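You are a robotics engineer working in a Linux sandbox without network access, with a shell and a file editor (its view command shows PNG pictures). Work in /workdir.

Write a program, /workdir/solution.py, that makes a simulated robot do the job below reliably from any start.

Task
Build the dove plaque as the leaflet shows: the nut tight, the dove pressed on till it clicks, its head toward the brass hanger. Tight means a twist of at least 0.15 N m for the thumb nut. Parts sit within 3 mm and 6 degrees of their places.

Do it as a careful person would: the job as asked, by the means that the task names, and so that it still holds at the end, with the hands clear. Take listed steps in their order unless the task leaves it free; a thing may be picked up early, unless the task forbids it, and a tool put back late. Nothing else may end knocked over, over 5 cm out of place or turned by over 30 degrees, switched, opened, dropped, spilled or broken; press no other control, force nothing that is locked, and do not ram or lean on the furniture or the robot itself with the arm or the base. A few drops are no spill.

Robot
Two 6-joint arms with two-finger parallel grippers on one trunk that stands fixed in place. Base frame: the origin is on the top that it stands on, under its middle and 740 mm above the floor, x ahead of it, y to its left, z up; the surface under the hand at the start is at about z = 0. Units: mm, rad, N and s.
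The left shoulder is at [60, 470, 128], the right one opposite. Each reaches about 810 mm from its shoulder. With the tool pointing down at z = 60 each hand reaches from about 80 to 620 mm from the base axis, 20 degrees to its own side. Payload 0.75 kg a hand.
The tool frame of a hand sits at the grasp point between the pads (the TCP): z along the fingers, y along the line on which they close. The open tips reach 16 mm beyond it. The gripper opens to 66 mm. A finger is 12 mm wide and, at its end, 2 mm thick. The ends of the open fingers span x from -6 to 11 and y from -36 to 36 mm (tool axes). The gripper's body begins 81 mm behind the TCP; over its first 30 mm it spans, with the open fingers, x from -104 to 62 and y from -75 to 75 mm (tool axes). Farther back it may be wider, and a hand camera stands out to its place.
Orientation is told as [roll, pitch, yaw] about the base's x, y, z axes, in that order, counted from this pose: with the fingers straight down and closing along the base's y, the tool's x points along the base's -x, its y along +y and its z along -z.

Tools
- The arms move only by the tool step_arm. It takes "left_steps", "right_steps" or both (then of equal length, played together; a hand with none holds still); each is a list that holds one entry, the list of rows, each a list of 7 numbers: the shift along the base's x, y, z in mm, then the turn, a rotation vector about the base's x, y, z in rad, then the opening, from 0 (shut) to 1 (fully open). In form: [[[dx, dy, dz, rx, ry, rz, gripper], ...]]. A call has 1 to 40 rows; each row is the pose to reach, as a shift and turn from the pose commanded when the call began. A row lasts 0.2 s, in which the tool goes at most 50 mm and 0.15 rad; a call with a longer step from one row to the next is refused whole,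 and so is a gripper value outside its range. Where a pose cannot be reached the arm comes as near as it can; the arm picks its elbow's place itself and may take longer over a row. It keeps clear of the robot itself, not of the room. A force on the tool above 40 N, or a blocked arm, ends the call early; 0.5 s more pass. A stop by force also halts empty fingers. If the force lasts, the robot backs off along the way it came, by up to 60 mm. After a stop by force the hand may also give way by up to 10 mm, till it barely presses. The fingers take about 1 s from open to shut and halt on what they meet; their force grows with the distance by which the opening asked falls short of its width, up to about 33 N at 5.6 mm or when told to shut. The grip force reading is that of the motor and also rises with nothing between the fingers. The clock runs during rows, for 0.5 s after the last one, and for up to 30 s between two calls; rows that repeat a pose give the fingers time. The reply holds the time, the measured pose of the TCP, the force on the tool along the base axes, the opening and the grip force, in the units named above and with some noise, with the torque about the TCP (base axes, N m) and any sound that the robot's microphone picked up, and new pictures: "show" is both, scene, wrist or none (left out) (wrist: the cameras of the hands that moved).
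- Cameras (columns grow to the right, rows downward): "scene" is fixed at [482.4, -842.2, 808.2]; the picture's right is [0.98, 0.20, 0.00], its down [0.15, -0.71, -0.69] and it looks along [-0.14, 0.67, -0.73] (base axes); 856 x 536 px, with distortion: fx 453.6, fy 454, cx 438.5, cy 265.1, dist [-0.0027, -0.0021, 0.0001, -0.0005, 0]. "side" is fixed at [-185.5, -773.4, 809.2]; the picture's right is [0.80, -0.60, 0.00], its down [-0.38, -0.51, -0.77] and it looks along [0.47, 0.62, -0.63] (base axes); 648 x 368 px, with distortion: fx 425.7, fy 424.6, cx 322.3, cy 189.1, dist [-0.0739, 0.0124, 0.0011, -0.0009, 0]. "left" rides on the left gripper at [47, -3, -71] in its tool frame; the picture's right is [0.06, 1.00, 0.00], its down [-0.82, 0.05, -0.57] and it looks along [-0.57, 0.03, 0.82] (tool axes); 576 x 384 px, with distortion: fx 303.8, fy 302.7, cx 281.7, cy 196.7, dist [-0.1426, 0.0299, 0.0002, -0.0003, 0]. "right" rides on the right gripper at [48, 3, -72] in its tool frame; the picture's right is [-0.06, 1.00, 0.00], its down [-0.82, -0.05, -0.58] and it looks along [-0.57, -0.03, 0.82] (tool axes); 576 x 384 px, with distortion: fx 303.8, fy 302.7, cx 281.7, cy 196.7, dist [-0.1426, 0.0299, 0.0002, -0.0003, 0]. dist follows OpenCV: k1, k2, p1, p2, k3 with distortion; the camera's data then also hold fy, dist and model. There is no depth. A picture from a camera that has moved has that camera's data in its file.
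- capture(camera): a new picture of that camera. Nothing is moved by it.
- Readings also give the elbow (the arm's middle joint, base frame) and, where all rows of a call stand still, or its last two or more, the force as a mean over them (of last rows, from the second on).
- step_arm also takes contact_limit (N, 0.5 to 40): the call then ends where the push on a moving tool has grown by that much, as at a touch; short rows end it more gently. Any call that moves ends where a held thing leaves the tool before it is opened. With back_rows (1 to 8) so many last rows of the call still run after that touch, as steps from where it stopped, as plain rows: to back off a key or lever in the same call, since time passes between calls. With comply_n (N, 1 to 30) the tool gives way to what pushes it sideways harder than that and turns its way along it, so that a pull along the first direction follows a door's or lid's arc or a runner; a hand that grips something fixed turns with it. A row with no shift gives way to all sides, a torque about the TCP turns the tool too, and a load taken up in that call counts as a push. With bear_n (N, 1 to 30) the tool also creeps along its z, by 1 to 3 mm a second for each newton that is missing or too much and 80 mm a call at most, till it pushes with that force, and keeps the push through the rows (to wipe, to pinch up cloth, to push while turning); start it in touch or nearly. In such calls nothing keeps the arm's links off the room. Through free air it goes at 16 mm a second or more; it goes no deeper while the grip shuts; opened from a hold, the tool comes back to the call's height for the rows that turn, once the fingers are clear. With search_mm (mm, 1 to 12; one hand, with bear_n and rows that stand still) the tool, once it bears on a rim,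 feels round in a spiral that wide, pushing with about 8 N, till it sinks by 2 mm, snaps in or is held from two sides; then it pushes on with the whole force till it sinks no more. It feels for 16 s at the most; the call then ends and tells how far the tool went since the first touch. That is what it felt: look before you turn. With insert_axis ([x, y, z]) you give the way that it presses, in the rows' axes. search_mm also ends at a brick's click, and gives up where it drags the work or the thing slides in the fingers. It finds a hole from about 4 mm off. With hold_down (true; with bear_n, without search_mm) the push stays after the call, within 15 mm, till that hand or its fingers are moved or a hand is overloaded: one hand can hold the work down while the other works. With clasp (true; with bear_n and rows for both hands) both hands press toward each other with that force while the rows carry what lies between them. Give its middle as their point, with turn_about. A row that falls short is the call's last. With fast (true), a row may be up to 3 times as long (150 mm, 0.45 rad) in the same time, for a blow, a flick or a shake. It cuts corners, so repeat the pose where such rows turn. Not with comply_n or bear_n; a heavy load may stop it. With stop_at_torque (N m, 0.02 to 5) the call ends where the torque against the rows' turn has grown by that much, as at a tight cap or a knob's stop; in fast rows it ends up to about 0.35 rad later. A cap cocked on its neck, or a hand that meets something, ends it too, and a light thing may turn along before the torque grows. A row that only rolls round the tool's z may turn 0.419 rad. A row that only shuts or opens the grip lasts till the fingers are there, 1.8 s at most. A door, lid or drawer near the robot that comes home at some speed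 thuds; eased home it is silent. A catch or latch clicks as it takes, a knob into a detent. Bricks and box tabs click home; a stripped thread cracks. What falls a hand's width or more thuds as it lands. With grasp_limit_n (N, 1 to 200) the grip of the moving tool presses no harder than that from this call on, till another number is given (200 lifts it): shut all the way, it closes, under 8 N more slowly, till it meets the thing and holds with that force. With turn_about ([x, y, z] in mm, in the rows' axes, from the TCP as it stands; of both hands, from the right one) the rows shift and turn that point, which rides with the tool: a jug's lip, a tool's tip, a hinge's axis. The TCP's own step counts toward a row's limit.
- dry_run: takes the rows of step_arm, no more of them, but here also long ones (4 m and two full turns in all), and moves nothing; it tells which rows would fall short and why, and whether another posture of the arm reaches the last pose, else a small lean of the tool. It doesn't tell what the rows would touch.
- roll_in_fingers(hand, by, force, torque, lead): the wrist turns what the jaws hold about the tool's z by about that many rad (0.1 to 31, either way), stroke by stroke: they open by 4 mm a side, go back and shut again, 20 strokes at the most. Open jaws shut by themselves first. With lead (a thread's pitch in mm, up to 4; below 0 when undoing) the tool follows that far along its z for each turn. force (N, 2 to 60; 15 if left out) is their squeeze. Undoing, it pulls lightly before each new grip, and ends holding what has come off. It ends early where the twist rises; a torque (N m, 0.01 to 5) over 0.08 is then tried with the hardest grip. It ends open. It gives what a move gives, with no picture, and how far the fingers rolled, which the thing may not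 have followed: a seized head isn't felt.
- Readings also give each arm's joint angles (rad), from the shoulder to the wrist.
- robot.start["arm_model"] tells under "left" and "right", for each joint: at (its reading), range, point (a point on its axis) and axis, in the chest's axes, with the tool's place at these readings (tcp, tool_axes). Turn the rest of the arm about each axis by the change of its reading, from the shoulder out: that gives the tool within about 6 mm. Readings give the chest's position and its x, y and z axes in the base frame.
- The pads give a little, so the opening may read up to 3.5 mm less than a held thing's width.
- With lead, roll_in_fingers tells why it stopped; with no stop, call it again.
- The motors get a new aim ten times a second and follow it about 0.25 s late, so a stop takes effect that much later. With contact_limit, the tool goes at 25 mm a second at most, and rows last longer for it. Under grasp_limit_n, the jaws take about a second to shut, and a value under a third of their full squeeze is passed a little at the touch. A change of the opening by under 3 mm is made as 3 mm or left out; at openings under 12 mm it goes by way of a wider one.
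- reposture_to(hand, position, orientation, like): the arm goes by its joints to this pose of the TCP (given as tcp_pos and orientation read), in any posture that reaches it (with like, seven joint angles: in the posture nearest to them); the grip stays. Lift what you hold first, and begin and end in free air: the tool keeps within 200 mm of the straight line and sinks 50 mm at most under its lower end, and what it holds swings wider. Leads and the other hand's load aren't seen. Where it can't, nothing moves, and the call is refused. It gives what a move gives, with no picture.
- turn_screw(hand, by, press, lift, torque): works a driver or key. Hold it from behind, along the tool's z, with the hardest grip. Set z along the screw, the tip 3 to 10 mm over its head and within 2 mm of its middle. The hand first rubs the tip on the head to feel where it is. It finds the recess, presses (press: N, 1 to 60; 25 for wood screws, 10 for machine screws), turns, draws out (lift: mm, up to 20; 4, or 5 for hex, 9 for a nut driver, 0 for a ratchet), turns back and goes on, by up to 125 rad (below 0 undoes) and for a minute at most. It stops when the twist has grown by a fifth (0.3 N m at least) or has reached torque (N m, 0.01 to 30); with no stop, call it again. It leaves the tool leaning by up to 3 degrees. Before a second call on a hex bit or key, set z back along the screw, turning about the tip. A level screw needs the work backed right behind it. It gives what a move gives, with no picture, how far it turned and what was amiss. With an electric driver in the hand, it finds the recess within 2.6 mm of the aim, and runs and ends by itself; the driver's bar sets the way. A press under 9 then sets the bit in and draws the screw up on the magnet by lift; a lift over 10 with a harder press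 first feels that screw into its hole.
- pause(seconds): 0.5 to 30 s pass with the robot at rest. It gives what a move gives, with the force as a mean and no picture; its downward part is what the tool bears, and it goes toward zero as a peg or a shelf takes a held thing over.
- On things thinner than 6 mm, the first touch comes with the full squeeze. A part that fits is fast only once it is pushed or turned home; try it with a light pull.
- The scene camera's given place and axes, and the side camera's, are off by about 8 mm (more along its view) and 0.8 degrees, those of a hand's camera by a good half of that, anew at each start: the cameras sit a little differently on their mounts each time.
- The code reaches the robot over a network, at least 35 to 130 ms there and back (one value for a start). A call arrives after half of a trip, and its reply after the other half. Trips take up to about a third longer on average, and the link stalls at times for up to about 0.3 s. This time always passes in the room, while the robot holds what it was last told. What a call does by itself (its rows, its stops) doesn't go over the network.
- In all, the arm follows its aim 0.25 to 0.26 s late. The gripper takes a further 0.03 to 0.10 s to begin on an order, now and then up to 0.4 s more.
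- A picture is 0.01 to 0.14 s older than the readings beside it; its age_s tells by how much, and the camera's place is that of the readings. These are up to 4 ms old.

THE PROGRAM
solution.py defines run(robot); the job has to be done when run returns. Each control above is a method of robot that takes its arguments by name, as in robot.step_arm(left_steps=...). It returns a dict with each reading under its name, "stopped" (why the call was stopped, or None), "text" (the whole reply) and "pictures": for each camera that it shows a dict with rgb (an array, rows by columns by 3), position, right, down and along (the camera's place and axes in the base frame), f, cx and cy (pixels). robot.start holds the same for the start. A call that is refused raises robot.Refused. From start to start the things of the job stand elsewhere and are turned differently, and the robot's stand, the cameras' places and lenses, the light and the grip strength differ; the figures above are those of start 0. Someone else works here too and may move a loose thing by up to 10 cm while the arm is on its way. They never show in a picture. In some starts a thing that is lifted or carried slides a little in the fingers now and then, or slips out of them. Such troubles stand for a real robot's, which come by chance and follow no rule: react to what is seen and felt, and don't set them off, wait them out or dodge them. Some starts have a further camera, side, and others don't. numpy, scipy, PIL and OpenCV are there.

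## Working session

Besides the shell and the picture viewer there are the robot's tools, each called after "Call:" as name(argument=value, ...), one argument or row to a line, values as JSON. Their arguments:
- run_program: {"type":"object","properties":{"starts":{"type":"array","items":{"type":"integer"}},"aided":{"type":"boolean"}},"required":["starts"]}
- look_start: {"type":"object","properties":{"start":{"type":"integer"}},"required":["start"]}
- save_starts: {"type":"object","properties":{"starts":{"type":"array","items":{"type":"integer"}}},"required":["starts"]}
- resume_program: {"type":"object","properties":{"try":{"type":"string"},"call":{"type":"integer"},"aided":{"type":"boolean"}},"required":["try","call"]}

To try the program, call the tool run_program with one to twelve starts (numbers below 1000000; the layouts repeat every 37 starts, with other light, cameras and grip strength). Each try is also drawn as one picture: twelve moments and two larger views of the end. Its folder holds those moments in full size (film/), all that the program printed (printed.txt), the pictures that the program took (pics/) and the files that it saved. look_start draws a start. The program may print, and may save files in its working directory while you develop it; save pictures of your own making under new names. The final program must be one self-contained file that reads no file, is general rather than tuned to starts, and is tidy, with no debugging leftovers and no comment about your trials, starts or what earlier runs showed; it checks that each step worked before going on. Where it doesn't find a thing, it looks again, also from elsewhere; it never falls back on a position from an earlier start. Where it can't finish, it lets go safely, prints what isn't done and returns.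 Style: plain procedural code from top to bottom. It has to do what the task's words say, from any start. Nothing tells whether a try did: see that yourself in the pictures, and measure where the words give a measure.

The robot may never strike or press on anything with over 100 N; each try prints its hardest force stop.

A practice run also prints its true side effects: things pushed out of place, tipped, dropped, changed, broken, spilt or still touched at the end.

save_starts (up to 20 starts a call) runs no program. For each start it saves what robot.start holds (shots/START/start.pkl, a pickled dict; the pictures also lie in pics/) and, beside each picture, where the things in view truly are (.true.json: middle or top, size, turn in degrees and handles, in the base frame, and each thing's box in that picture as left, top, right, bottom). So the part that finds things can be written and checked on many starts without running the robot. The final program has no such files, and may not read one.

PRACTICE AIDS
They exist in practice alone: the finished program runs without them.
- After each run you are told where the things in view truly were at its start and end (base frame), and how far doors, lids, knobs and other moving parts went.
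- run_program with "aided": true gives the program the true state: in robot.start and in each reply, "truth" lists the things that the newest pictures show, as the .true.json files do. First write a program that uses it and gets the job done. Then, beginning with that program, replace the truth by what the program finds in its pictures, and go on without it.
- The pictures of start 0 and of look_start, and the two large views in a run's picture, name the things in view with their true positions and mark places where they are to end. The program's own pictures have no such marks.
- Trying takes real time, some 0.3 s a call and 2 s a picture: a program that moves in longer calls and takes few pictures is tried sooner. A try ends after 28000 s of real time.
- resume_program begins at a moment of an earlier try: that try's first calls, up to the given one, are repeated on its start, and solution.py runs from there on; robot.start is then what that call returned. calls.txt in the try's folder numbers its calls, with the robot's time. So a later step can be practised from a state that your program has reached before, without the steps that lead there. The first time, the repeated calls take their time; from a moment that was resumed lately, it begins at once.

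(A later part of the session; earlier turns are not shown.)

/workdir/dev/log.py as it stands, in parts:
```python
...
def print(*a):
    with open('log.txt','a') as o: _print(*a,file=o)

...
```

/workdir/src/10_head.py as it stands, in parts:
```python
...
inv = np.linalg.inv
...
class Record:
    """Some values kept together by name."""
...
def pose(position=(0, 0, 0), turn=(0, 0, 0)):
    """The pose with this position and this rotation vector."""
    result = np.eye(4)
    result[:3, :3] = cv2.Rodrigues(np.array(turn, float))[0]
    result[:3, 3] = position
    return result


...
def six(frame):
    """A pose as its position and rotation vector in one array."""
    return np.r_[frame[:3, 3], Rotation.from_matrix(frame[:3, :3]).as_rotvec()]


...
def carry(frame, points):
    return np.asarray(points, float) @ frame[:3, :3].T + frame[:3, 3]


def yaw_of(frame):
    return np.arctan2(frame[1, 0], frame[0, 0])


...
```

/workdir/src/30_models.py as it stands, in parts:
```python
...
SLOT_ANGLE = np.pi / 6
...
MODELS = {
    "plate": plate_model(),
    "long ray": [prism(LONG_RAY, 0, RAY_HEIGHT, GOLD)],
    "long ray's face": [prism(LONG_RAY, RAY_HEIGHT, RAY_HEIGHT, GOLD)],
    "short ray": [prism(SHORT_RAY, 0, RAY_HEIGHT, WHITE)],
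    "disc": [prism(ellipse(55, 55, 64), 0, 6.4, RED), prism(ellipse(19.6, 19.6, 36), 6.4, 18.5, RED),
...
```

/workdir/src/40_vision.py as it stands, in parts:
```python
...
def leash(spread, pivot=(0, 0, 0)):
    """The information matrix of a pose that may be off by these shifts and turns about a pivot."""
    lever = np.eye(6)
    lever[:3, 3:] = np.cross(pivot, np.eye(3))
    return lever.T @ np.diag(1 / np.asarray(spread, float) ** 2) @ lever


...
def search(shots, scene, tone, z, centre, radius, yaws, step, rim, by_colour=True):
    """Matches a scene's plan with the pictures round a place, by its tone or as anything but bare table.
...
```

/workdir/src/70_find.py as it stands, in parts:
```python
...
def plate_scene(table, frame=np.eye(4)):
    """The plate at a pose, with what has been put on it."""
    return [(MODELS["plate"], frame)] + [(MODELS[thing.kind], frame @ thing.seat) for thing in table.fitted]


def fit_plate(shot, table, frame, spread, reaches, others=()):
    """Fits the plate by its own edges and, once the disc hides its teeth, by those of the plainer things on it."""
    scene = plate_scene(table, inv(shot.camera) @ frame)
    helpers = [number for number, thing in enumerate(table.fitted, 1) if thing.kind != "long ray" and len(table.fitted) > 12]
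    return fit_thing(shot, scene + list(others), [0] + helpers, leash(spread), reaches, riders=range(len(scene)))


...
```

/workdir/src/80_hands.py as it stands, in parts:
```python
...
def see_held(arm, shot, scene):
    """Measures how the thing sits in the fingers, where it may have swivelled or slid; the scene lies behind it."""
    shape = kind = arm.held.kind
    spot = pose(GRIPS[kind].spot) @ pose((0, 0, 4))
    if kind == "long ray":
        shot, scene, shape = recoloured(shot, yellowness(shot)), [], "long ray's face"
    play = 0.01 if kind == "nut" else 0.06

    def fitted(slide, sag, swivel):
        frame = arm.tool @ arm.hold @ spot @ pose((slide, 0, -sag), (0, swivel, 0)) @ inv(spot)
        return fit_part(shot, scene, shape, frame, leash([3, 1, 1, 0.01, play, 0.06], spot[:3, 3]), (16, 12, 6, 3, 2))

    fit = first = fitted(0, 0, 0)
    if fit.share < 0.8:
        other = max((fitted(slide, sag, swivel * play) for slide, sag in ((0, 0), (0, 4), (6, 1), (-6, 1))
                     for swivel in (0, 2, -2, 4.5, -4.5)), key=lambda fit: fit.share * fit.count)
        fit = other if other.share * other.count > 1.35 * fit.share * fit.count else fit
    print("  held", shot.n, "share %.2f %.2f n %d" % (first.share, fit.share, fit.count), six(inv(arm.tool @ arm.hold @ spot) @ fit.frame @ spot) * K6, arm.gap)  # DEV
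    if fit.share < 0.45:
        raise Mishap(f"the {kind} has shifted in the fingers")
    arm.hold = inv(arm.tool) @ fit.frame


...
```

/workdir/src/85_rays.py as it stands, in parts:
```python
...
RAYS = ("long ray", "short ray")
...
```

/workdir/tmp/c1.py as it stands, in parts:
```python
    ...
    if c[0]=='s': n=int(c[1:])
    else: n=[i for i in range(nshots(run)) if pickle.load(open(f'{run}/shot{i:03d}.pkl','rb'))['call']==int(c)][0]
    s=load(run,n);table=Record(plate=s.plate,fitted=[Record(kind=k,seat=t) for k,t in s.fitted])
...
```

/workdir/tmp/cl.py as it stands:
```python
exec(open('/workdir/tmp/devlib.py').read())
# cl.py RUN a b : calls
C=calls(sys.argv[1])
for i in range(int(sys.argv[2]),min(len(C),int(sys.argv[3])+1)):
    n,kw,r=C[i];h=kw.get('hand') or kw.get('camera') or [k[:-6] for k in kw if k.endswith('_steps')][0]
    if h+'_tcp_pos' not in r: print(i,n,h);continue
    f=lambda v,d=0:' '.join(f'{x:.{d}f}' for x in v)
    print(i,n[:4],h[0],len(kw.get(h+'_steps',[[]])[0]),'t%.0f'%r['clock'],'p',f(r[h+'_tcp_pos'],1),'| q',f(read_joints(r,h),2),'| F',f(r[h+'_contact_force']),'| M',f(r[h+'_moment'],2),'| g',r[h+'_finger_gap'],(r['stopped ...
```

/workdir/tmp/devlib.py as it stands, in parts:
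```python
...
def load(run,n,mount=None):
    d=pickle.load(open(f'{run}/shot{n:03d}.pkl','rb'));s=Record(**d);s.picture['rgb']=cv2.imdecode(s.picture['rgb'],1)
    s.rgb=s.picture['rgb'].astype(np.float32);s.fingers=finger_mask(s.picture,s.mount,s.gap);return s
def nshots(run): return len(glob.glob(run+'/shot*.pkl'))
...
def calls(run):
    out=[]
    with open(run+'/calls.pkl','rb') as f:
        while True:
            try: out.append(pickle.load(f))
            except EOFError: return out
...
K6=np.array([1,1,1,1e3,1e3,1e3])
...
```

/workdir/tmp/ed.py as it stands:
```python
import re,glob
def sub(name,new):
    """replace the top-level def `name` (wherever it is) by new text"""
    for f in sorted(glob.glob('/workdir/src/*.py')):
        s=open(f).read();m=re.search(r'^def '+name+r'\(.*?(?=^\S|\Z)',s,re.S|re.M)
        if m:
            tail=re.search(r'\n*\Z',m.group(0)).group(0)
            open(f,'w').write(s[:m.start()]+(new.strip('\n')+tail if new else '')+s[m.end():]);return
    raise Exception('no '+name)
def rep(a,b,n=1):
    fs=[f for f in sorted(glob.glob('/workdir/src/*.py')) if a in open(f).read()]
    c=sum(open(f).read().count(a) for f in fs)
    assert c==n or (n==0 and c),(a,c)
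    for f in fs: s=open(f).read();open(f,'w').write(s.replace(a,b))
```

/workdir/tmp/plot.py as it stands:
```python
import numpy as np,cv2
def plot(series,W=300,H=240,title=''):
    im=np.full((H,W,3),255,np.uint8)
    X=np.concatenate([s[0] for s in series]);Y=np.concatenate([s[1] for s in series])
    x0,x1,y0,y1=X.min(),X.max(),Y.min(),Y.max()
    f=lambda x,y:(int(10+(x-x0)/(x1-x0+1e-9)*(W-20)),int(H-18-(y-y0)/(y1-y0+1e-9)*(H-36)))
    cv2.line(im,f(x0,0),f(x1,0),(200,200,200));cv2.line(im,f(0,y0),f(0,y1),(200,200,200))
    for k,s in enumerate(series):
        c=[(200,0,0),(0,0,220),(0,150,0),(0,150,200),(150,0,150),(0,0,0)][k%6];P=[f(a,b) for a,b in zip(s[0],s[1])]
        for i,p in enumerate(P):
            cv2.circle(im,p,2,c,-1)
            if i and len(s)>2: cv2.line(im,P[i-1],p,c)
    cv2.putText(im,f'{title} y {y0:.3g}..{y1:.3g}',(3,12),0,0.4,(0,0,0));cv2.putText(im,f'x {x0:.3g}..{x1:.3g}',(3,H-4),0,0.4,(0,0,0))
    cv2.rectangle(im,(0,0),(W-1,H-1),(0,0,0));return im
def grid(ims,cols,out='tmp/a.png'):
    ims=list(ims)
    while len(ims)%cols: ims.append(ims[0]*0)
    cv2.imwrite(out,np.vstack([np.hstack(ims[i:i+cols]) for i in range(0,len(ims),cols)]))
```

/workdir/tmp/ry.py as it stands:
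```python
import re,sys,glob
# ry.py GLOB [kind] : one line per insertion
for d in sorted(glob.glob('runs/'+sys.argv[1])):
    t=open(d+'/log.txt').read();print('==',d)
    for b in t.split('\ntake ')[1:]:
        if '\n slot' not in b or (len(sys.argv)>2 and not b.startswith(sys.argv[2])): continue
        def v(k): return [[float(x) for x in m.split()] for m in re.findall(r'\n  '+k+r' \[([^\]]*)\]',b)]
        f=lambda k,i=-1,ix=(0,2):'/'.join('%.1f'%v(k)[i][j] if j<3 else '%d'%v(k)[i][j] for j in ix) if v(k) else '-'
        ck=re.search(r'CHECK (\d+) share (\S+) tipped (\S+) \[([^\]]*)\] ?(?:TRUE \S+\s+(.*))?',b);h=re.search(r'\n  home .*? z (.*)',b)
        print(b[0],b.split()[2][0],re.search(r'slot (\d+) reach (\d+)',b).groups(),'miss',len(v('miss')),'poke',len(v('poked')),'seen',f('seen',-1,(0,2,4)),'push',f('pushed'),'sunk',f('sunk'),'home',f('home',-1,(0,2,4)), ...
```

```bash
cd /workdir; cat > tmp/su.sh <<'E'
#!/bin/bash
# su.sh RUN : mishaps per start
for d in runs/$1_start*; do echo "== ${d#runs/}: $(grep -E '^(MISHAP|Stopped|CRASH|The plaque|While)' $d/log.txt | sed -E 's/MISHAP (the |a )?//; s/stopped in row [0-9]+ \((left|right) hand\): //; s/\(the readings.*one//; s/; the commanded.*one//; s/ call /@/; s/ does not lie flat in its slot/ notflat/; s/ lies otherwise than was thought/ otherwise/; s/(left|right) arm was stopped: the//; s/ on the tool passed its limit at//; s/Not done.*//; s/ ray//' | tr '\n' ';')"; done
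E
chmod +x tmp/su.sh; tmp/su.sh 026; python3 tmp/ry.py '026_*' long | grep -E "==|BAD" | cut -c1-190;  python3 tmp/ry.py '026_*' long | grep -c " E"; python3 tmp/ry.py '026_*' long | grep -vc ==
```

```text
== 026_start12: long notflat@146;The plaque is built.;
== 026_start17: fingers did not shut on the long@96;long otherwise@101;long notflat@202;long notflat@266;long notflat@310;long notflat@350;long notflat@396;long notflat@566;long notflat@608;long notflat@654;long notflat@696;long notflat@752;long notflat@806;long notflat@850;Stopped, because the long notflat. ;
== 026_start2: long notflat@146; held thing left the tool@194; held thing left the tool@432;long is not where it was@467;long is not where it was@499;long is not where it was@531;long is not where it was@563;long is not where it was@595;long is not where it was@627;Stopped, because the long is not where it was. ;
== 026_start21: fingers did not shut on the long@134;long otherwise@139;fingers did not get down round the thing@481;fingers did not get down round the thing@504; force 40 N @516;The plaque is built.;
== 026_start3: fingers did not shut on the long@90;long otherwise@95; force 40 N @143; force 40 N @150; force 40 N @156; force 40 N @164; force 40 N @170;long cannot be put in as it is held@179;long notflat@294;long notflat@336; held thing left the tool@558;long is missing@646;long is missing@730;long is missing@814;long is missing@898;long is missing@982;long is missing@1066;Stopped, because a long is missing. ;
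== 026_start4: long notflat@186;long notflat@228;long notflat@272;long notflat@346;long notflat@392;long notflat@440;long notflat@484;long notflat@532;long notflat@712;long notflat@754;long notflat@798;long notflat@838;long notflat@882;long notflat@924;long notflat@968;Stopped, because the long notflat. ;
== 026_start5: long notflat@236;long notflat@276;long notflat@314;long notflat@356;long notflat@418;short cannot be put in as it is held@713;The plaque is built.;
== 026_start6: long notflat@132;long notflat@242;long notflat@282;long notflat@354;long cannot be put in as it is held@457;The plaque is built.;
== runs/026_start12
l l ('3', '430') miss 1 poke 0 seen 2.1/1.9/-8 push -1.1/1.6 sunk -3.6/1.0 home -1.0/1.7/16 15 0 r 87.1 | 42 0.85 0.88 x-1.66 z 15.0 2 r 87.9  BAD
== runs/026_start17
l l ('3', '426') miss 2 poke 0 seen 2.5/3.3/6 push 0.2/2.6 sunk -3.3/2.5 home -0.8/2.2/27 15 1 r 87.3 | 51 0.59 0.97 x-3.72 z 16.0 11 r 89.0  BAD
l l ('7', '502') miss 2 poke 0 seen 0.6/5.0/-8 push -0.6/5.1 sunk -1.6/1.3 home -0.5/7.5/146 16 10 r 86.8 | 62 0.32 0.38 x-0.14 z 17.0 11 r 87.3  BAD
l l ('7', '503') miss 2 poke 0 seen 0.6/5.0/-4 push -1.1/5.3 sunk -2.1/1.3 home -1.8/7.9/151 17 10 r 85.9 | 68 0.72 0.78 x0.4 z 17.0 10 r 85.9 E BAD
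l l ('7', '503') miss 3 poke 0 seen 0.7/4.5/-3 push -1.4/4.1 sunk -3.8/0.6 home -0.4/0.5/26 15 2 r 87.8 | 74 0.70 0.97 x0.43 z 15.0 2 r 86.8  BAD
l l ('7', '501') miss 2 poke 0 seen -0.3/5.0/1 push -0.5/4.9 sunk -1.3/1.6 home -0.7/7.4/140 16 9 r 87.5 | 80 0.75 0.88 x1.9 z 16.0 9 r 87.5 E BAD
l l ('7', '496') miss 4 poke 0 seen 0.8/4.9/-6 push -0.3/2.9 sunk -2.1/-0.3 home -0.3/-0.4/9 15 2 r 87.7 | 108 0.79 0.95 x-1.73 z 15.0 1 r 87.7 E BAD
l l ('7', '493') miss 2 poke 0 seen 0.3/5.0/-2 push -0.6/4.3 sunk -2.5/0.6 home -0.4/1.2/33 15 2 r 87.5 | 114 0.71 0.97 x-2.09 z 15.0 2 r 87.5 E BAD
l l ('7', '489') miss 7 poke 0 seen 0.7/4.4/-9 push -0.3/4.3 sunk -2.3/0.1 home -0.6/0.5/21 15 2 r 87.1 | 121 0.68 0.93 x0.46 z 15.0 2 r 86.8  BAD
l l ('7', '482') miss 3 poke 0 seen 0.7/4.9/-1 push -0.9/4.5 sunk -3.6/1.0 home -0.7/1.7/39 15 3 r 87.0 | 127 0.63 0.98 x-0.87 z 15.0 3 r 87.6  BAD
l l ('7', '478') miss 9 poke 0 seen 0.3/5.2/-2 push -0.8/4.6 sunk -3.3/1.1 home -0.6/1.2/23 15 1 r 87.7 | 136 0.79 0.90 x-1.16 z 15.0 0 r 88.1 E BAD
l l ('7', '473') miss 4 poke 0 seen 0.8/2.8/9 push -0.9/3.4 sunk -1.9/1.6 home -0.6/0.2/6 15 0 r 87.3 | 144 0.84 0.90 x-1.25 z 15.0 0 r 87.3 E BAD
l l ('7', '470') miss 2 poke 0 seen 0.3/5.5/4 push -0.8/4.7 sunk -2.3/1.5 home -0.7/-0.1/2 15 0 r 87.3 | 150 0.58 0.66 x-0.49 z 16.0 11 r 89.1  BAD
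== runs/026_start2
l r ('7', '450') miss 4 poke 0 seen 0.4/4.3/1 push -3.1/4.4 sunk -4.1/-0.1 home -4.0/7.5/152 17 11 r 83.2 | 39 0.30 0.46 x-0.61 z 17.0 11 r 83.5  BAD
l l ('9', '571') miss 0 poke 0 seen - push - sunk - home - None | None  BAD
== runs/026_start21
== runs/026_start3
l l ('5', '427') miss 0 poke 0 seen - push - sunk - home - None | None  BAD
l l ('7', '508') miss 2 poke 1 seen 1.4/4.7/-18 push -2.2/5.5 sunk -3.1/1.0 home -2.7/8.5/155 17 10 r 86.0 | 63 0.79 0.84 x-0.53 z 17.0 10 r 86.0 E BAD
l l ('7', '505') miss 4 poke 0 seen 0.7/2.6/-23 push -1.3/2.4 sunk -3.6/-0.9 home -0.1/-0.9/4 15 2 r 87.9 | 69 0.78 0.94 x-1.14 z 15.0 0 r 87.0 E BAD
== runs/026_start4
l l ('5', '425') miss 2 poke 0 seen 0.9/-0.4/-25 push 0.6/-1.2 sunk -2.0/-0.8 home -0.0/-1.7/-9 15 1 r 87.7 | 47 0.74 0.91 x-1.22 z 15.0 0 r 87.7 E BAD
l l ('5', '427') miss 2 poke 0 seen 1.4/2.7/-9 push -0.2/1.4 sunk -3.5/-0.5 home -0.1/-0.6/10 15 1 r 87.6 | 53 0.85 0.97 x-1.64 z 15.0 1 r 86.9  BAD
l l ('5', '428') miss 3 poke 0 seen 1.6/3.5/-11 push -0.8/3.0 sunk -3.0/-0.3 home -0.1/-0.9/3 15 1 r 87.4 | 59 0.80 0.92 x-0.88 z 15.0 0 r 88.0 E BAD
l l ('7', '507') miss 2 poke 0 seen 0.6/4.4/-4 push -0.3/4.3 sunk -2.8/0.7 home -0.4/3.5/75 16 5 r 87.6 | 70 0.73 0.61 x2.88 z 16.0 11 r 88.6  BAD
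l l ('7', '507') miss 2 poke 0 seen 0.7/3.7/-12 push -0.9/4.1 sunk -1.9/0.5 home -2.2/8.4/154 17 10 r 85.7 | 76 0.77 0.79 x0.48 z 17.0 10 r 86.4 E BAD
l l ('7', '506') miss 5 poke 0 seen -0.0/4.5/-6 push -0.1/4.0 sunk -1.2/0.2 home -0.4/3.5/76 16 5 r 87.5 | 82 0.57 0.90 x-3.14 z 16.0 5 r 87.2 E BAD
l l ('7', '504') miss 5 poke 0 seen 0.6/3.6/-13 push -1.0/3.6 sunk -2.2/-1.0 home -0.1/-0.6/8 15 2 r 87.2 | 88 0.67 0.92 x-1.7 z 15.0 1 r 87.2  BAD
l l ('7', '500') miss 2 poke 0 seen 0.2/4.6/-9 push -0.5/4.9 sunk -1.4/0.8 home -1.9/8.2/152 17 10 r 85.9 | 94 0.75 0.85 x0.18 z 17.0 10 r 85.9 E BAD
l r ('7', '462') miss 2 poke 0 seen 1.6/1.9/-6 push -1.2/2.8 sunk -2.0/0.7 home -0.2/-0.2/7 15 1 r 87.5 | 122 0.79 0.83 x-0.92 z 15.0 0 r 86.9  BAD
l r ('7', '464') miss 2 poke 0 seen 1.4/2.6/-10 push -0.2/2.6 sunk -3.8/0.6 home -0.3/0.2/11 15 2 r 86.5 | 128 0.70 0.86 x-1.11 z 15.0 1 r 87.8  BAD
l r ('7', '466') miss 2 poke 0 seen 1.4/2.1/-11 push -1.6/2.7 sunk -2.7/-0.5 home -0.2/-0.1/7 15 1 r 87.6 | 134 0.76 0.93 x-1.8 z 15.0 2 r 87.2  BAD
l r ('7', '466') miss 2 poke 0 seen 1.1/3.9/-10 push -0.2/3.1 sunk -4.2/0.0 home -0.3/1.1/22 15 2 r 87.6 | 140 0.55 0.96 x-2.63 z 16.0 5 r 87.9  BAD
l r ('7', '466') miss 2 poke 0 seen 1.5/2.6/-7 push -0.5/2.5 sunk -1.9/0.5 home -0.4/1.0/22 15 2 r 86.8 | 146 0.71 0.91 x-1.26 z 15.0 1 r 87.4  BAD
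l r ('7', '468') miss 3 poke 0 seen 2.0/0.5/-8 push -1.0/0.7 sunk -4.8/0.6 home -0.4/1.0/20 15 1 r 86.8 | 152 0.77 0.90 x-0.98 z 15.0 1 r 88.1  BAD
l l ('7', '501') miss 2 poke 0 seen 1.3/4.9/-5 push -1.4/5.5 sunk -2.1/1.9 home -2.0/8.3/152 17 10 r 86.0 | 158 0.73 0.88 x0.07 z 17.0 10 r 86.0 E BAD
== runs/026_start5
l l ('3', '416') miss 2 poke 1 seen 1.4/2.9/-11 push -0.8/3.4 sunk -3.0/0.1 home -0.6/0.8/13 15 1 r 87.4 | 50 0.88 0.93 x-1.34 z 15.0 0 r 87.4  BAD
l l ('3', '417') miss 2 poke 0 seen 1.3/4.1/-11 push -1.0/3.4 sunk -3.0/0.3 home -0.6/0.7/7 15 1 r 87.2 | 56 0.74 0.70 x3.07 z 16.0 11 r 88.7  BAD
l l ('3', '419') miss 1 poke 0 seen 2.0/2.8/-17 push -0.5/2.2 sunk -2.6/0.1 home -0.7/0.6/4 15 0 r 87.2 | 62 0.73 0.78 x3.12 z 16.0 11 r 89.3  BAD
l l ('3', '423') miss 2 poke 0 seen 0.9/5.0/-1 push -0.6/4.8 sunk -2.4/0.9 home -0.6/0.7/8 15 1 r 87.4 | 68 0.74 0.90 x-0.91 z 15.0 1 r 87.2  BAD
l l ('3', '418') miss 3 poke 0 seen 1.8/2.5/1 push -0.3/2.3 sunk -3.3/1.5 home -0.6/0.8/13 15 1 r 86.8 | 76 0.76 0.92 x-0.98 z 15.0 1 r 88.2  BAD
== runs/026_start6
l l ('9', '571') miss 6 poke 0 seen -0.4/4.5/29 push -1.4/5.7 sunk -3.4/3.9 home -1.1/2.0/17 15 0 r 87.6 | 38 0.44 0.87 x-0.67 z 16.0 11 r 88.6 E BAD
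l l ('5', '419') miss 3 poke 0 seen 1.5/3.9/1 push -0.9/3.3 sunk -3.1/1.9 home -1.1/1.9/17 15 0 r 86.5 | 56 0.61 0.95 x-1.67 z 15.0 3 r 87.8  BAD
l l ('5', '422') miss 3 poke 0 seen 1.8/3.1/0 push -0.2/1.5 sunk -2.3/1.2 home -1.0/1.8/17 15 0 r 87.1 | 62 0.65 0.88 x-0.92 z 15.0 0 r 87.1  BAD
l l ('3', '429') miss 1 poke 0 seen 2.0/3.7/0 push -1.1/2.0 sunk -2.9/1.7 home -1.1/1.7/15 15 0 r 87.2 | 73 0.70 0.94 x2.62 z 16.0 11 r 88.9  BAD
l l ('11', '580') miss 3 poke 0 seen 0.5/10.2/141 push - sunk - home - None | None  BAD
42
95
```

```bash
cd /workdir && cat > tmp/sl.py <<'E'
exec(open('/workdir/tmp/devlib.py').read())
# sl.py GLOB : slip-outs
for run in sorted(glob.glob('runs/'+sys.argv[1])):
    C=calls(run)
    for i,(n,kw,r) in enumerate(C):
        if 'left the tool' in str(r.get('stopped')):
            h=[k[:-6] for k in kw if k.endswith('_steps')][0];j=i-1
            while h+'_steps' not in C[j][1] or C[j][1][h+'_steps'][0][-1][6]==0: j-=1
            print(run,i,r['stopped'][11:18],'of',len(kw[h+'_steps'][0]),'grip call',j+1,'dt %.1f'%(r['clock']-C[j+1][2]['clock']),C[j+1][2][h+'_tcp_pos'],'->',r[h+'_tcp_pos'],r[h+'_finger_gap'],r.get('heard'))
            seen=set();old=set()
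            for k in range(nshots(run)):
                d=pickle.load(open(f'{run}/shot{k:03d}.pkl','rb'))
                if d['call']>i+35: break
                for t in d['truth']:
                    key=(t['name'],*t['centre'][:2])
                    if d['call']<i: old.add(key)
                    elif key not in old|seen: seen.add(key);print('    shot',k,t['name'],t['centre'],t['yaw'],t['tilt'],t['foot_top_z'])
E
python3 tmp/sl.py '02[56]_start[23]'; python3 tmp/cl.py runs/026_start3 138 150; python3 tmp/cl.py runs/026_start21 470 481;  python3 tmp/cl.py runs/026_start21 514 516; grep -B3 "force on" runs/026_start12/log.txt | cut -c1-140; grep -A5 -E "^take.*call (13[0-9]|46[0-9]|48[0-9]|5[01][0-9])$" runs/026_start3/log.txt runs/026_start21/log.txt | grep -E "take|down" | cut -c5-150
```

```text
runs/025_start2 336 row 6 ( of 31 grip call 335 dt 2.4 [166.3, 46.7, 30.5] -> [155.6, -22.0, 110.7] 0.0 None
runs/025_start3 184 row 8 ( of 40 grip call 183 dt 2.6 [243.0, 224.0, 19.9] -> [215.5, 256.3, 111.4] 0.0 None
    shot 46 long ray [249.0, 238.0, 6.0] 82.0 0 [0.0, 12.0]
runs/026_start2 194 row 7 ( of 40 grip call 193 dt 2.5 [275.0, 403.3, 17.4] -> [291.4, 401.4, 106.6] 0.0 None
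    shot 47 long ray [274.0, 393.0, 6.0] 144.0 0 [0.0, 12.0]
runs/026_start2 432 row 9 ( of 11 grip call 431 dt 2.9 [139.8, -30.0, 29.2] -> [74.1, -170.1, 94.3] 0.0 None
    shot 92 long ray [105.0, -136.0, 11.0] -125.0 90 [-7.0, 28.0]
    shot 92 long ray [285.0, -56.0, 15.0] -42.0 0 [9.0, 21.0]
runs/026_start3 558 row 6 ( of 11 grip call 557 dt 2.4 [296.0, -53.5, 27.1] -> [320.9, -137.0, 108.9] 0.0 None
    shot 111 long ray [279.0, -57.0, 19.0] -75.0 11 [3.0, 35.0]
138 capture left
139 step l 4 t270 p 214.2 193.4 42.3 | q -1.03 -0.01 2.26 -0.07 0.77 2.41 | F 3 -2 6 | M 0.22 0.12 -0.03 | g 34.7 
140 step l 5 t271 p 211.0 196.8 30.1 | q -1.03 0.02 2.27 -0.07 0.75 2.41 | F -1 6 16 | M -0.12 0.17 -0.05 | g 34.5 
141 step l 3 t273 p 210.9 196.6 29.7 | q -1.03 0.03 2.27 -0.08 0.75 2.41 | F -7 13 31 | M -0.17 0.21 -0.15 | g 34.2 
142 step l 2 t274 p 210.8 196.4 29.7 | q -1.03 0.03 2.26 -0.08 0.76 2.41 | F -8 16 35 | M -0.52 0.17 -0.14 | g 34.2 
143 step l 2 t275 p 211.4 196.2 30.5 | q -1.03 0.03 2.26 -0.08 0.76 2.41 | F 1 -1 4 | M 0.26 0.20 -0.09 | g 34.3 stopped in row 2 (left hand): the force on the tool passed i
144 step l 7 t277 p 207.4 200.7 99.1 | q -1.03 -0.11 2.14 -0.07 1.05 2.40 | F 1 -2 6 | M 0.22 0.17 -0.01 | g 66.0 
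145 capture left
146 step l 3 t278 p 211.6 193.6 39.9 | q -1.04 -0.00 2.26 -0.08 0.76 2.40 | F 2 -1 6 | M 0.26 0.18 0.02 | g 35.0 
147 step l 4 t280 p 210.1 195.7 30.2 | q -1.04 0.02 2.27 -0.08 0.75 2.40 | F -3 5 17 | M 0.03 0.24 -0.13 | g 35.0 
148 step l 4 t281 p 210.1 195.3 29.9 | q -1.04 0.03 2.26 -0.08 0.76 2.41 | F -8 16 32 | M -0.49 0.17 -0.13 | g 34.7 
149 step l 2 t282 p 210.3 194.9 29.8 | q -1.04 0.03 2.26 -0.08 0.76 2.41 | F -6 13 35 | M -0.33 0.25 -0.21 | g 34.5 
150 step l 2 t283 p 211.0 194.6 30.4 | q -1.04 0.03 2.26 -0.08 0.76 2.41 | F 1 -3 4 | M 0.30 0.19 -0.04 | g 34.9 stopped in row 2 (left hand): the force on the tool passed i
470 dry_run right
471 dry_run right
472 dry_run right
473 step r 25 t813 p 161.4 -375.6 103.0 | q 0.74 -0.70 2.58 0.01 1.25 -0.01 | F 7 8 2 | M 0.15 -0.26 -0.05 | g 65.5 
474 capture right
475 step r 4 t814 p 172.4 -362.2 42.6 | q 0.76 -0.60 2.77 0.00 0.83 0.00 | F 2 -1 7 | M -0.17 0.22 -0.02 | g 31.5 
476 step r 5 t816 p 166.1 -366.9 29.6 | q 0.77 -0.53 2.78 0.01 0.82 0.01 | F -4 -4 13 | M -0.11 0.30 0.07 | g 31.7 
477 step r 3 t817 p 166.1 -366.9 29.6 | q 0.77 -0.53 2.78 0.01 0.82 0.01 | F -6 -5 14 | M 0.00 0.26 0.02 | g 31.7 
478 step r 2 t818 p 166.1 -366.9 29.6 | q 0.77 -0.53 2.78 0.01 0.82 0.01 | F -5 -5 15 | M -0.03 0.29 0.02 | g 31.5 
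479 step r 2 t819 p 166.1 -366.9 29.6 | q 0.77 -0.53 2.78 0.01 0.82 0.01 | F -5 -4 15 | M 0.03 0.26 0.05 | g 31.5 
480 step r 2 t820 p 165.9 -366.8 29.5 | q 0.77 -0.53 2.78 0.01 0.82 0.00 | F -2 -5 18 | M -0.07 0.41 0.00 | g 31.5 
481 step r 2 t820 p 165.9 -366.7 29.5 | q 0.77 -0.53 2.78 0.01 0.82 0.00 | F -2 -5 17 | M -0.10 0.42 0.04 | g 31.5 
514 step r 6 t847 p 164.8 -365.3 29.3 | q 0.79 -0.51 2.77 -0.01 0.83 0.03 | F -10 -11 28 | M 0.35 0.28 0.05 | g 31.9 
515 step r 3 t848 p 165.0 -365.1 29.2 | q 0.79 -0.51 2.77 -0.01 0.83 0.03 | F -10 -8 35 | M -0.10 0.71 0.05 | g 31.9 
516 step r 2 t849 p 165.6 -364.6 29.4 | q 0.79 -0.51 2.77 -0.01 0.83 0.03 | F 2 3 5 | M 0.02 0.07 0.02 | g 31.9 stopped in row 2 (right hand): the force on the tool passed 
  press [-4.0, 11.8, 5.3] 53.9 
  press [-1.4, 3.6, 10.7] 53.5 
  press [-0.6, 1.8, 15.0] 53.2 
  [call 793 step_arm STOPPED: stopped in row 2 (left hand): the force on the tool passed its limit at 40 N (the readings are from after the 
/026_start3/log.txt:take long ray left [255.93 199.07   0.     0.     0.     2.84] tilt 0.00 call 136
/026_start3/log.txt-take long ray left [255.28 200.02  -0.96  -0.     0.     2.86] tilt 0.00 call 143
/026_start3/log.txt:take long ray left [196.64  34.98  19.55  -0.23   0.09   2.38] tilt 0.00 call 464
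/026_start3/log.txt-  down [-0.51 -0.76 -1.33]
/026_start3/log.txt:take long ray left [ 71.09 133.61   0.     0.     0.     2.24] tilt 0.00 call 508
/026_start3/log.txt-  down [-1.1  -0.87 -0.93]
/026_start21/log.txt:take long ray right [ 123.24 -171.78   -1.09   -0.      0.      3.11] tilt 0.00 call 137
/026_start21/log.txt:take long ray right [ 194.91 -168.76   -0.66   -0.     -0.      3.12] tilt 0.00 call 139
/026_start21/log.txt-  down [-0.04  1.15 -0.79]
/026_start21/log.txt:take short ray right [ 155.55 -411.48    0.25   -0.     -0.      1.5 ] tilt 0.00 call 510
/026_start21/log.txt-take short ray right [ 155.2  -411.35    0.38   -0.     -0.      1.5 ] tilt 0.30 call 535
```

```bash
cd /workdir && cat > tmp/sc.py <<'E'
exec(open('/workdir/tmp/devlib.py').read())
# sc.py cols scale RUN:call|RUN:sN ... plain shots
ims=[];sc=float(sys.argv[2])
for a in sys.argv[3:]:
    r,c=a.split(':');run='runs/'+r
    n=int(c[1:]) if c[0]=='s' else [i for i in range(nshots(run)) if pickle.load(open(f'{run}/shot{i:03d}.pkl','rb'))['call']<=int(c)][-1]
    s=load(run,n);im=cv2.resize(s.picture['rgb'][...,::-1],None,fx=sc,fy=sc,interpolation=cv2.INTER_AREA).copy();cv2.putText(im,f'{a} s{n}',(4,im.shape[0]-6),0,.5,(0,255,255));ims.append(im)
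grid(ims,int(sys.argv[1]))
E
python3 tmp/sc.py 2 1 026_start3:145 026_start21:474 026_start2:467 026_start3:s120; grep -n -B8 -A4 "call 143$" runs/026_start3/log.txt | head -22| cut -c1-140; grep -A4 "call 535" runs/026_start21/log.txt;  python3 tmp/cl.py runs/026_start21 517 540 | grep step
```

```text
52-  held 38 share 0.94 0.94 n 85 [ 0.01 -0.01  0.07  0.05 -9.6   1.87] 18.5
53-  home [-0.49  0.   -0.08 12.47  2.58  0.43] TRUE long  z 15.0 tilt 1 r 87.6
54-  plate 39 share 0.93 n 251 [ 0.41 -0.43 -0.46 -0.81  3.54 -4.78]
55-  CHECK 39 share 0.92 tipped 0.74 [-1.54  0.04 -0.15  0.14  3.75 27.94] TRUE long  z 16.0 tilt 5 r 88.0
56-CK 136 1 t 260.1
57-take long ray left [255.93 199.07   0.     0.     0.     2.84] tilt 0.00 call 136
58-  see long ray 40 share 0.99 n 128 [ 0.9  -0.72 -0.96 -0.01  1.85 19.2 ]
59-  [call 143 step_arm STOPPED: stopped in row 2 (left hand): the force on the tool passed its limit at 40 N (the readings are from after t
60:MISHAP the left arm was stopped: stopped in row 2 (left hand): the force on the tool passed its limit at 40 N (the readings are from afte
61-CK 143 1 t 274.9
62:take long ray left [255.28 200.02  -0.96  -0.     0.     2.86] tilt 0.00 call 143
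63-  see long ray 41 share 0.97 n 122 [ 0.43  0.45 -0.6  -0.    0.95 -3.73]
64-  [call 150 step_arm STOPPED: stopped in row 2 (left hand): the force on the tool passed its limit at 40 N (the readings are from after t
65-MISHAP the left arm was stopped: stopped in row 2 (left hand): the force on the tool passed its limit at 40 N (the readings are from afte
66-CK 150 1 t 283.3
take short ray right [ 155.2  -411.35    0.38   -0.     -0.      1.5 ] tilt 0.30 call 535
  see short ray 100 share 1.00 n 108 [ 5.54  5.48  0.04 -0.05  0.15 -5.31]
  down [ 1.02  1.91 -0.09]
  gap 15.8 [ 1.01  1.81 -0.29]
  aside short ray [ 212.4  -346.76    0.      0.      0.      0.68]
536 step r 10 t853 p 155.8 -366.7 98.5 | q 0.98 -0.43 2.47 -0.12 1.39 -0.31 | F -5 -8 -4 | M 0.30 -0.14 -0.05 | g 65.9 
538 step r 3 t854 p 160.4 -346.1 41.5 | q 1.02 -0.34 2.61 -0.12 1.02 -0.23 | F 2 1 7 | M -0.19 0.17 -0.05 | g 31.9 
539 step r 5 t856 p 156.0 -354.2 26.0 | q 1.02 -0.24 2.61 -0.12 1.01 -0.23 | F -2 -1 3 | M 0.11 -0.03 -0.01 | g 31.9 
540 step r 3 t857 p 153.9 -357.6 19.8 | q 1.02 -0.20 2.61 -0.12 1.01 -0.23 | F -0 0 3 | M -0.12 0.00 0.03 | g 31.9 
```

View /workdir/tmp/a.png

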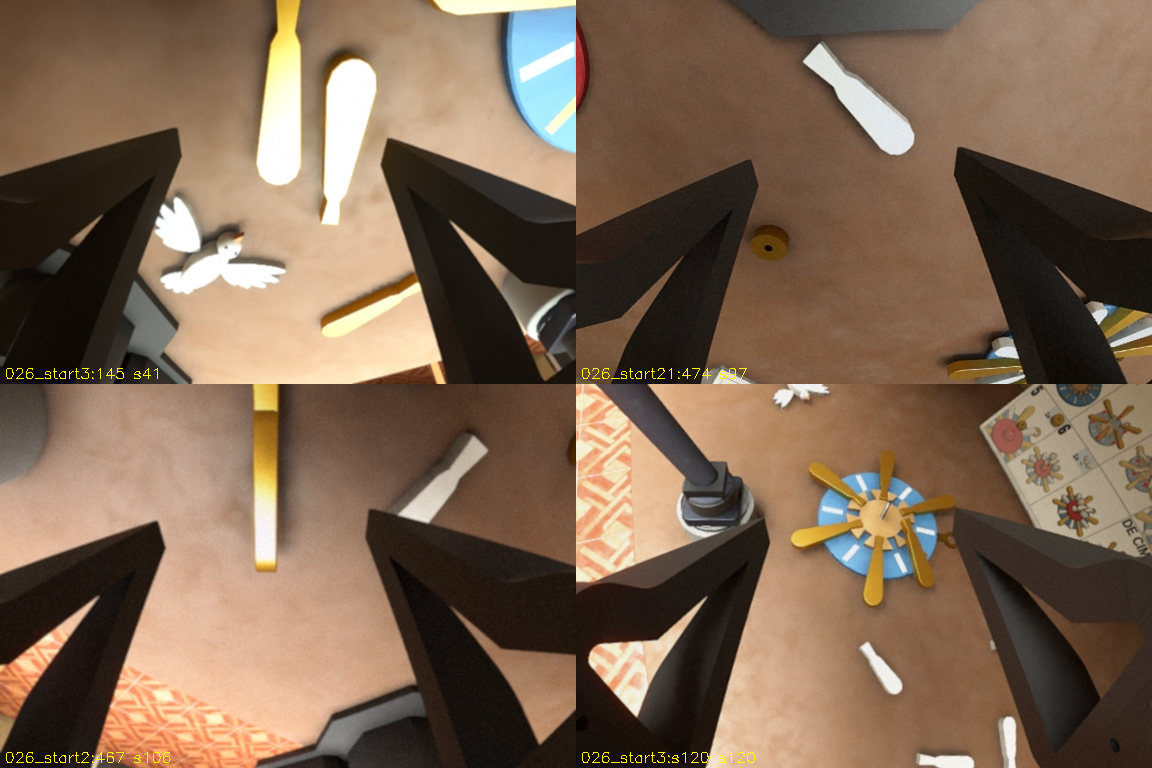

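```bash
cd /workdir && cat > tmp/ry2.py <<'E'
import re,sys,glob,numpy as np
np.set_printoptions(precision=1,suppress=True,linewidth=200);A={}
for d in sorted(glob.glob('runs/'+sys.argv[1])):
    t=open(d+'/log.txt').read()
    for b in t.split('\ntake ')[1:]:
        if '\n  home' not in b: continue
        def v(k): return np.array([[float(x) for x in m.split()] for m in re.findall(r'\n  '+k+r' \[([^\]]*)\]',b)][-1])
        sl=re.search(r'slot (\d+) reach (\d+)',b).groups()
        A.setdefault(b[0],[]).append(np.r_[v('miss')[[0,1,5]],v('dipped')[[0,1,2]],(v('seen')-v('dipped'))[[0,1,2,4]]])
        if v('home')[4]>60: print(d[14:],b[0],sl,'miss',v('miss')[[0,1,3,5]],'dip',v('dipped')[[0,1,2,4]],'seen',v('seen'),'home',v('home')[[0,1,4,5]])
for k in A: print(k,len(A[k]),np.mean(A[k],0),np.std(A[k],0).round(2).tolist())
E
python3 tmp/ry2.py '026_*'
```

```text
17 l ('7', '502') miss [ 0.2 -0.4  0.5 -1.6] dip [ 0.8 -0.6  4.5 -6.5] seen [ 0.6 -0.7  5.  -6.2 -8.   1. ] home [ -0.5  -0.6 146.8  -5.7]
17 l ('7', '503') miss [ 0.1  0.1  0.1 -2.1] dip [ 1.1 -0.8  4.8 -3.7] seen [  0.6  -0.6   5.  -10.   -4.9  -0.7] home [ -1.8   0.6 151.1 -28.3]
17 l ('7', '501') miss [-0.4 -0.5 -4.8 -0.8] dip [-0.2 -0.6  4.3 -2. ] seen [-0.3 -0.8  5.  -9.4  1.5 -1.1] home [ -0.7   0.1 140.7 -20.6]
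17 l ('7', '499') miss [ 0.5 -0.6  0.7  2.6] dip [ 1.2 -0.7  4.4 -5.4] seen [ 1.1 -0.8  4.9 -6.3  0.8  3.2] home [ -2.2   0.4 151.5 -17.5]
2 l ('7', '450') miss [-0.3  0.5  3.3  1.2] dip [ 0.5 -0.1  3.3 -7. ] seen [0.4 0.2 4.3 5.3 1.2 2.6] home [ -4.    1.3 152.4   8.3]
2 l ('7', '451') miss [ 0.3 -0.2  0.1  2.5] dip [ 1.1  0.2  3.7 -7. ] seen [0.8 0.1 4.5 4.6 6.2 4. ] home [ -1.6   0.4 156.7  15.2]
3 l ('7', '508') miss [ 0.5 -0.6  3.6 -3.2] dip [ 1.4 -0.9  5.3 -7.3] seen [  1.4   0.3   4.7   3.2 -18.5  -0. ] home [ -2.7   0.  155.9  -1.3]
4 l ('7', '507') miss [ 0.4  0.  -3.2  0.7] dip [ 0.9  0.6  4.1 -5. ] seen [ 0.6  0.7  4.4 -5.3 -4.2 -1.1] home [-0.4 -0.2 75.9 -8.6]
4 l ('7', '507') miss [-0.1  0.1  2.8 -3.2] dip [ 1.  -0.2  3.9 -5.8] seen [  0.7  -0.4   3.7  -4.3 -12.7  -0.9] home [ -2.2   0.4 154.8 -17.9]
4 l ('7', '506') miss [-0.2  0.3 -0.2  0.2] dip [ 0.2  0.   4.4 -5.5] seen [-0.   0.1  4.5 -6.2 -6.3  0.4] home [-0.4 -0.2 76.3 -7. ]
4 l ('7', '500') miss [-0.5 -0.3  0.4 -1. ] dip [ 0.3 -1.1  4.4 -5.9] seen [  0.2  -0.9   4.6 -10.4  -9.1  -0.4] home [ -1.9   0.3 152.2 -15.4]
4 l ('7', '499') miss [-0.1  0.3  3.5 -0.3] dip [ 0.5 -1.2  4.5 -4.4] seen [  0.5  -1.    4.8 -12.7  -4.6  -0.2] home [ -2.7   0.4 163.6 -21.3]
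4 l ('7', '501') miss [ 0.6  0.1  1.5 -0.8] dip [ 1.1 -1.   4.  -6.2] seen [ 1.3 -0.3  4.9 -4.  -6.  -2.2] home [ -2.    0.2 152.9 -11.9]
l 92 [ 0.   0.   0.1  1.   0.   2.9 -0.2 -0.1  0.6  5.6] [0.36, 0.37, 3.23, 0.91, 0.69, 1.35, 0.25, 0.52, 0.59, 8.86]
s 24 [ 0.  -0.   0.1  1.1  0.   3.2 -0.1 -0.   0.   0. ] [0.36, 0.32, 2.91, 0.87, 0.78, 1.0, 0.29, 0.65, 0.56, 11.53]
```

```bash
cd /workdir && cat > /tmp/e.py <<'E'
exec(open('tmp/ed.py').read())
rep('''leash([3, 1, 1, 0.01, play, 0.06], spot[:3, 3]), (16, 12, 6, 3, 2))''','''leash([3, 1, 0.15, 0.01, play, 0.06], spot[:3, 3]), (16, 12, 6, 3, 2))''')
rep('((0, 0), (0, 4), (6, 1), (-6, 1))','((0, 0), (0, 3), (0, 6), (6, 0), (-6, 0))')
E
python3 /tmp/e.py; cat > tmp/h6.py <<'E'
exec(open('/workdir/tmp/devlib.py').read())
import builtins
from multiprocessing import Pool
cv2.setNumThreads(1)
print=lambda *a:0
def one(run):
    arm=None;o=''
    for n in range(nshots(run)):
        d=pickle.load(open(f'{run}/shot{n:03d}.pkl','rb'))
        if d['held'] not in RAYS:
            if arm: o+=last
            arm=None;continue
        s=load(run,n);first=arm is None
        if first: arm=Record(held=Record(kind=s.held),hold=s.hold,gap=s.gap)
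        arm.tool=s.camera@inv(s.mount);table=Record(plate=s.plate,fitted=[Record(kind=k,seat=t) for k,t in s.fitted])
        f=fit_plate(s,table,s.plate,[10,10,3,.01,.01,.1],(7,5,3,1.5),[(MODELS[s.held],inv(s.mount)@arm.hold)])
        try: see_held(arm,s,plate_scene(table,f.frame))
        except Mishap: pass
        if first: ch=six(inv(s.hold@pose((47,0,6)))@arm.hold@pose((47,0,6)))*K6
        P=inv(f.frame)@inv(s.mount)@arm.hold;k=int(round(yaw_of(P)/SLOT_ANGLE))%12
        last=' %s%d:%.1f(%.1f,%d)'%(s.held[0],k,carry(P,(60,0,0))[2]-9,ch[0],ch[4])
    return run[14:]+o
for o in Pool(2).imap(one,sorted(glob.glob('runs/'+sys.argv[1]))): builtins.print(o)
E
python3 tmp/h6.py '026_*'
```

```text
12 l1:-0.0(0.3,-5) l3:0.0(0.4,-3) l3:-0.3(0.1,-11) l11:0.4(0.2,0) l5:0.5(0.1,5) l9:0.4(-0.2,7) l7:0.4(0.2,8) s0:0.6(0.1,9) s2:0.6(0.3,11) s6:0.5(-0.1,13) s8:0.2(0.3,3) s4:0.2(0.2,15) s10:1.1(-0.2,5)
17 l9:-0.2(-0.2,-13) l5:-0.1(0.3,0) l3:-0.0(-0.4,-2) l3:-0.1(-0.5,-27) l7:-1.2(-0.0,-14) l7:-1.4(-0.2,-10) l7:-0.8(-0.1,-7) l7:-1.2(-0.3,-13) l7:-1.0(-0.7,-11) l1:-0.1(-0.2,-12) l11:-0.1(-0.6,-7) l7:-0.7(-0.3,-7) l7:-1.1(-0.3,-16) l7:-1.0(-0.1,-21) l7:1.0(-0.0,-9) l7:-0.6(-0.8,-10) l7:-1.0(-0.1,-21) l7:-0.8(-0.2,-15)
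2 l7:-3.0(1.0,-54) l7:-1.7(0.3,-51) l9:-0.8(0.7,42) l5:0.1(0.6,4) l3:0.2(-0.3,3) l1:0.4(-0.1,1) l11:-0.1(0.1,-1)
21 l5:-0.4(-0.4,-21) l7:0.0(-0.1,5) l3:-0.2(0.1,-7) l1:-0.0(1.3,-93) l11:1.0(0.3,-12) l9:-0.7(-0.1,-9) s2:0.2(-0.2,-1) s6:0.3(-0.3,8) s8:0.6(0.2,-31) s4:0.3(-0.2,13) s10:0.5(-0.2,4) s0:0.7(0.5,-44)
3 l3:-3.4(-0.0,0) l5:7.3(0.1,236) l5:-0.2(0.6,2) l1:1.2(0.3,-4) l7:0.1(1.4,8) l7:0.1(1.1,20) l7:0.0(0.8,13) l9:-0.7(-0.9,-18) l11:-0.4(0.0,-10) l5:-0.0(0.6,-4) l3:0.4(0.2,16)
4 l9:-2.3(-0.5,-2) l3:-0.3(0.4,-52) l5:-2.0(0.7,-50) l5:-2.4(1.0,-10) l5:-3.8(1.0,-57) l5:-0.1(1.0,11) l7:-5.7(0.2,-59) l7:-1.2(1.2,-43) l7:-1.6(1.4,-50) l7:-1.5(1.5,-49) l7:-0.8(1.6,-49) l7:-1.3(1.9,-45) l1:-0.6(0.2,-4) l11:-2.8(-0.2,-110) l7:-1.5(1.6,-28) l7:-3.1(0.4,-22) l7:-4.4(1.6,-31) l7:-0.3(1.9,-26) l7:-0.4(0.2,-7) l7:-0.8(0.2,-1) l7:-1.2(0.4,-13)
5 l7:-3.6(-0.8,-8) l1:-0.1(0.5,-57) l3:-0.0(0.3,-48) l3:-0.6(0.0,-17) l3:-0.8(-0.6,-23) l3:-1.2(-0.3,-31) l3:-1.1(0.9,-83) l3:-0.9(-0.1,-24) l11:-0.1(0.8,-54) l5:-0.3(-0.5,-19) l9:0.3(-0.6,7) l7:0.8(0.7,28) s0:0.5(0.2,2) s2:0.6(0.9,17) s6:1.3(1.0,-91) s8:21.0(0.2,17) s8:0.6(0.2,14) s4:0.8(0.6,1) s10:0.4(-0.0,0)
6 l9:-0.1(-0.2,-7) l7:-0.1(0.4,-15) l9:-0.6(-0.5,-13) l5:-0.3(-0.4,-9) l5:-0.2(-0.7,-28) l5:0.0(0.1,-27) l3:-0.2(-0.2,-9) l3:-0.6(-0.1,-14) l1:-0.4(-0.1,-15) l11:21.3(0.2,-7) l11:-0.1(-0.4,0) l1:0.3(-0.0,-2) s4:0.4(0.7,12) s8:0.2(0.0,-3) s10:0.6(0.4,1) s6:0.4(0.0,7) s0:0.3(-0.4,-9) s2:0.6(0.1,-6)
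```

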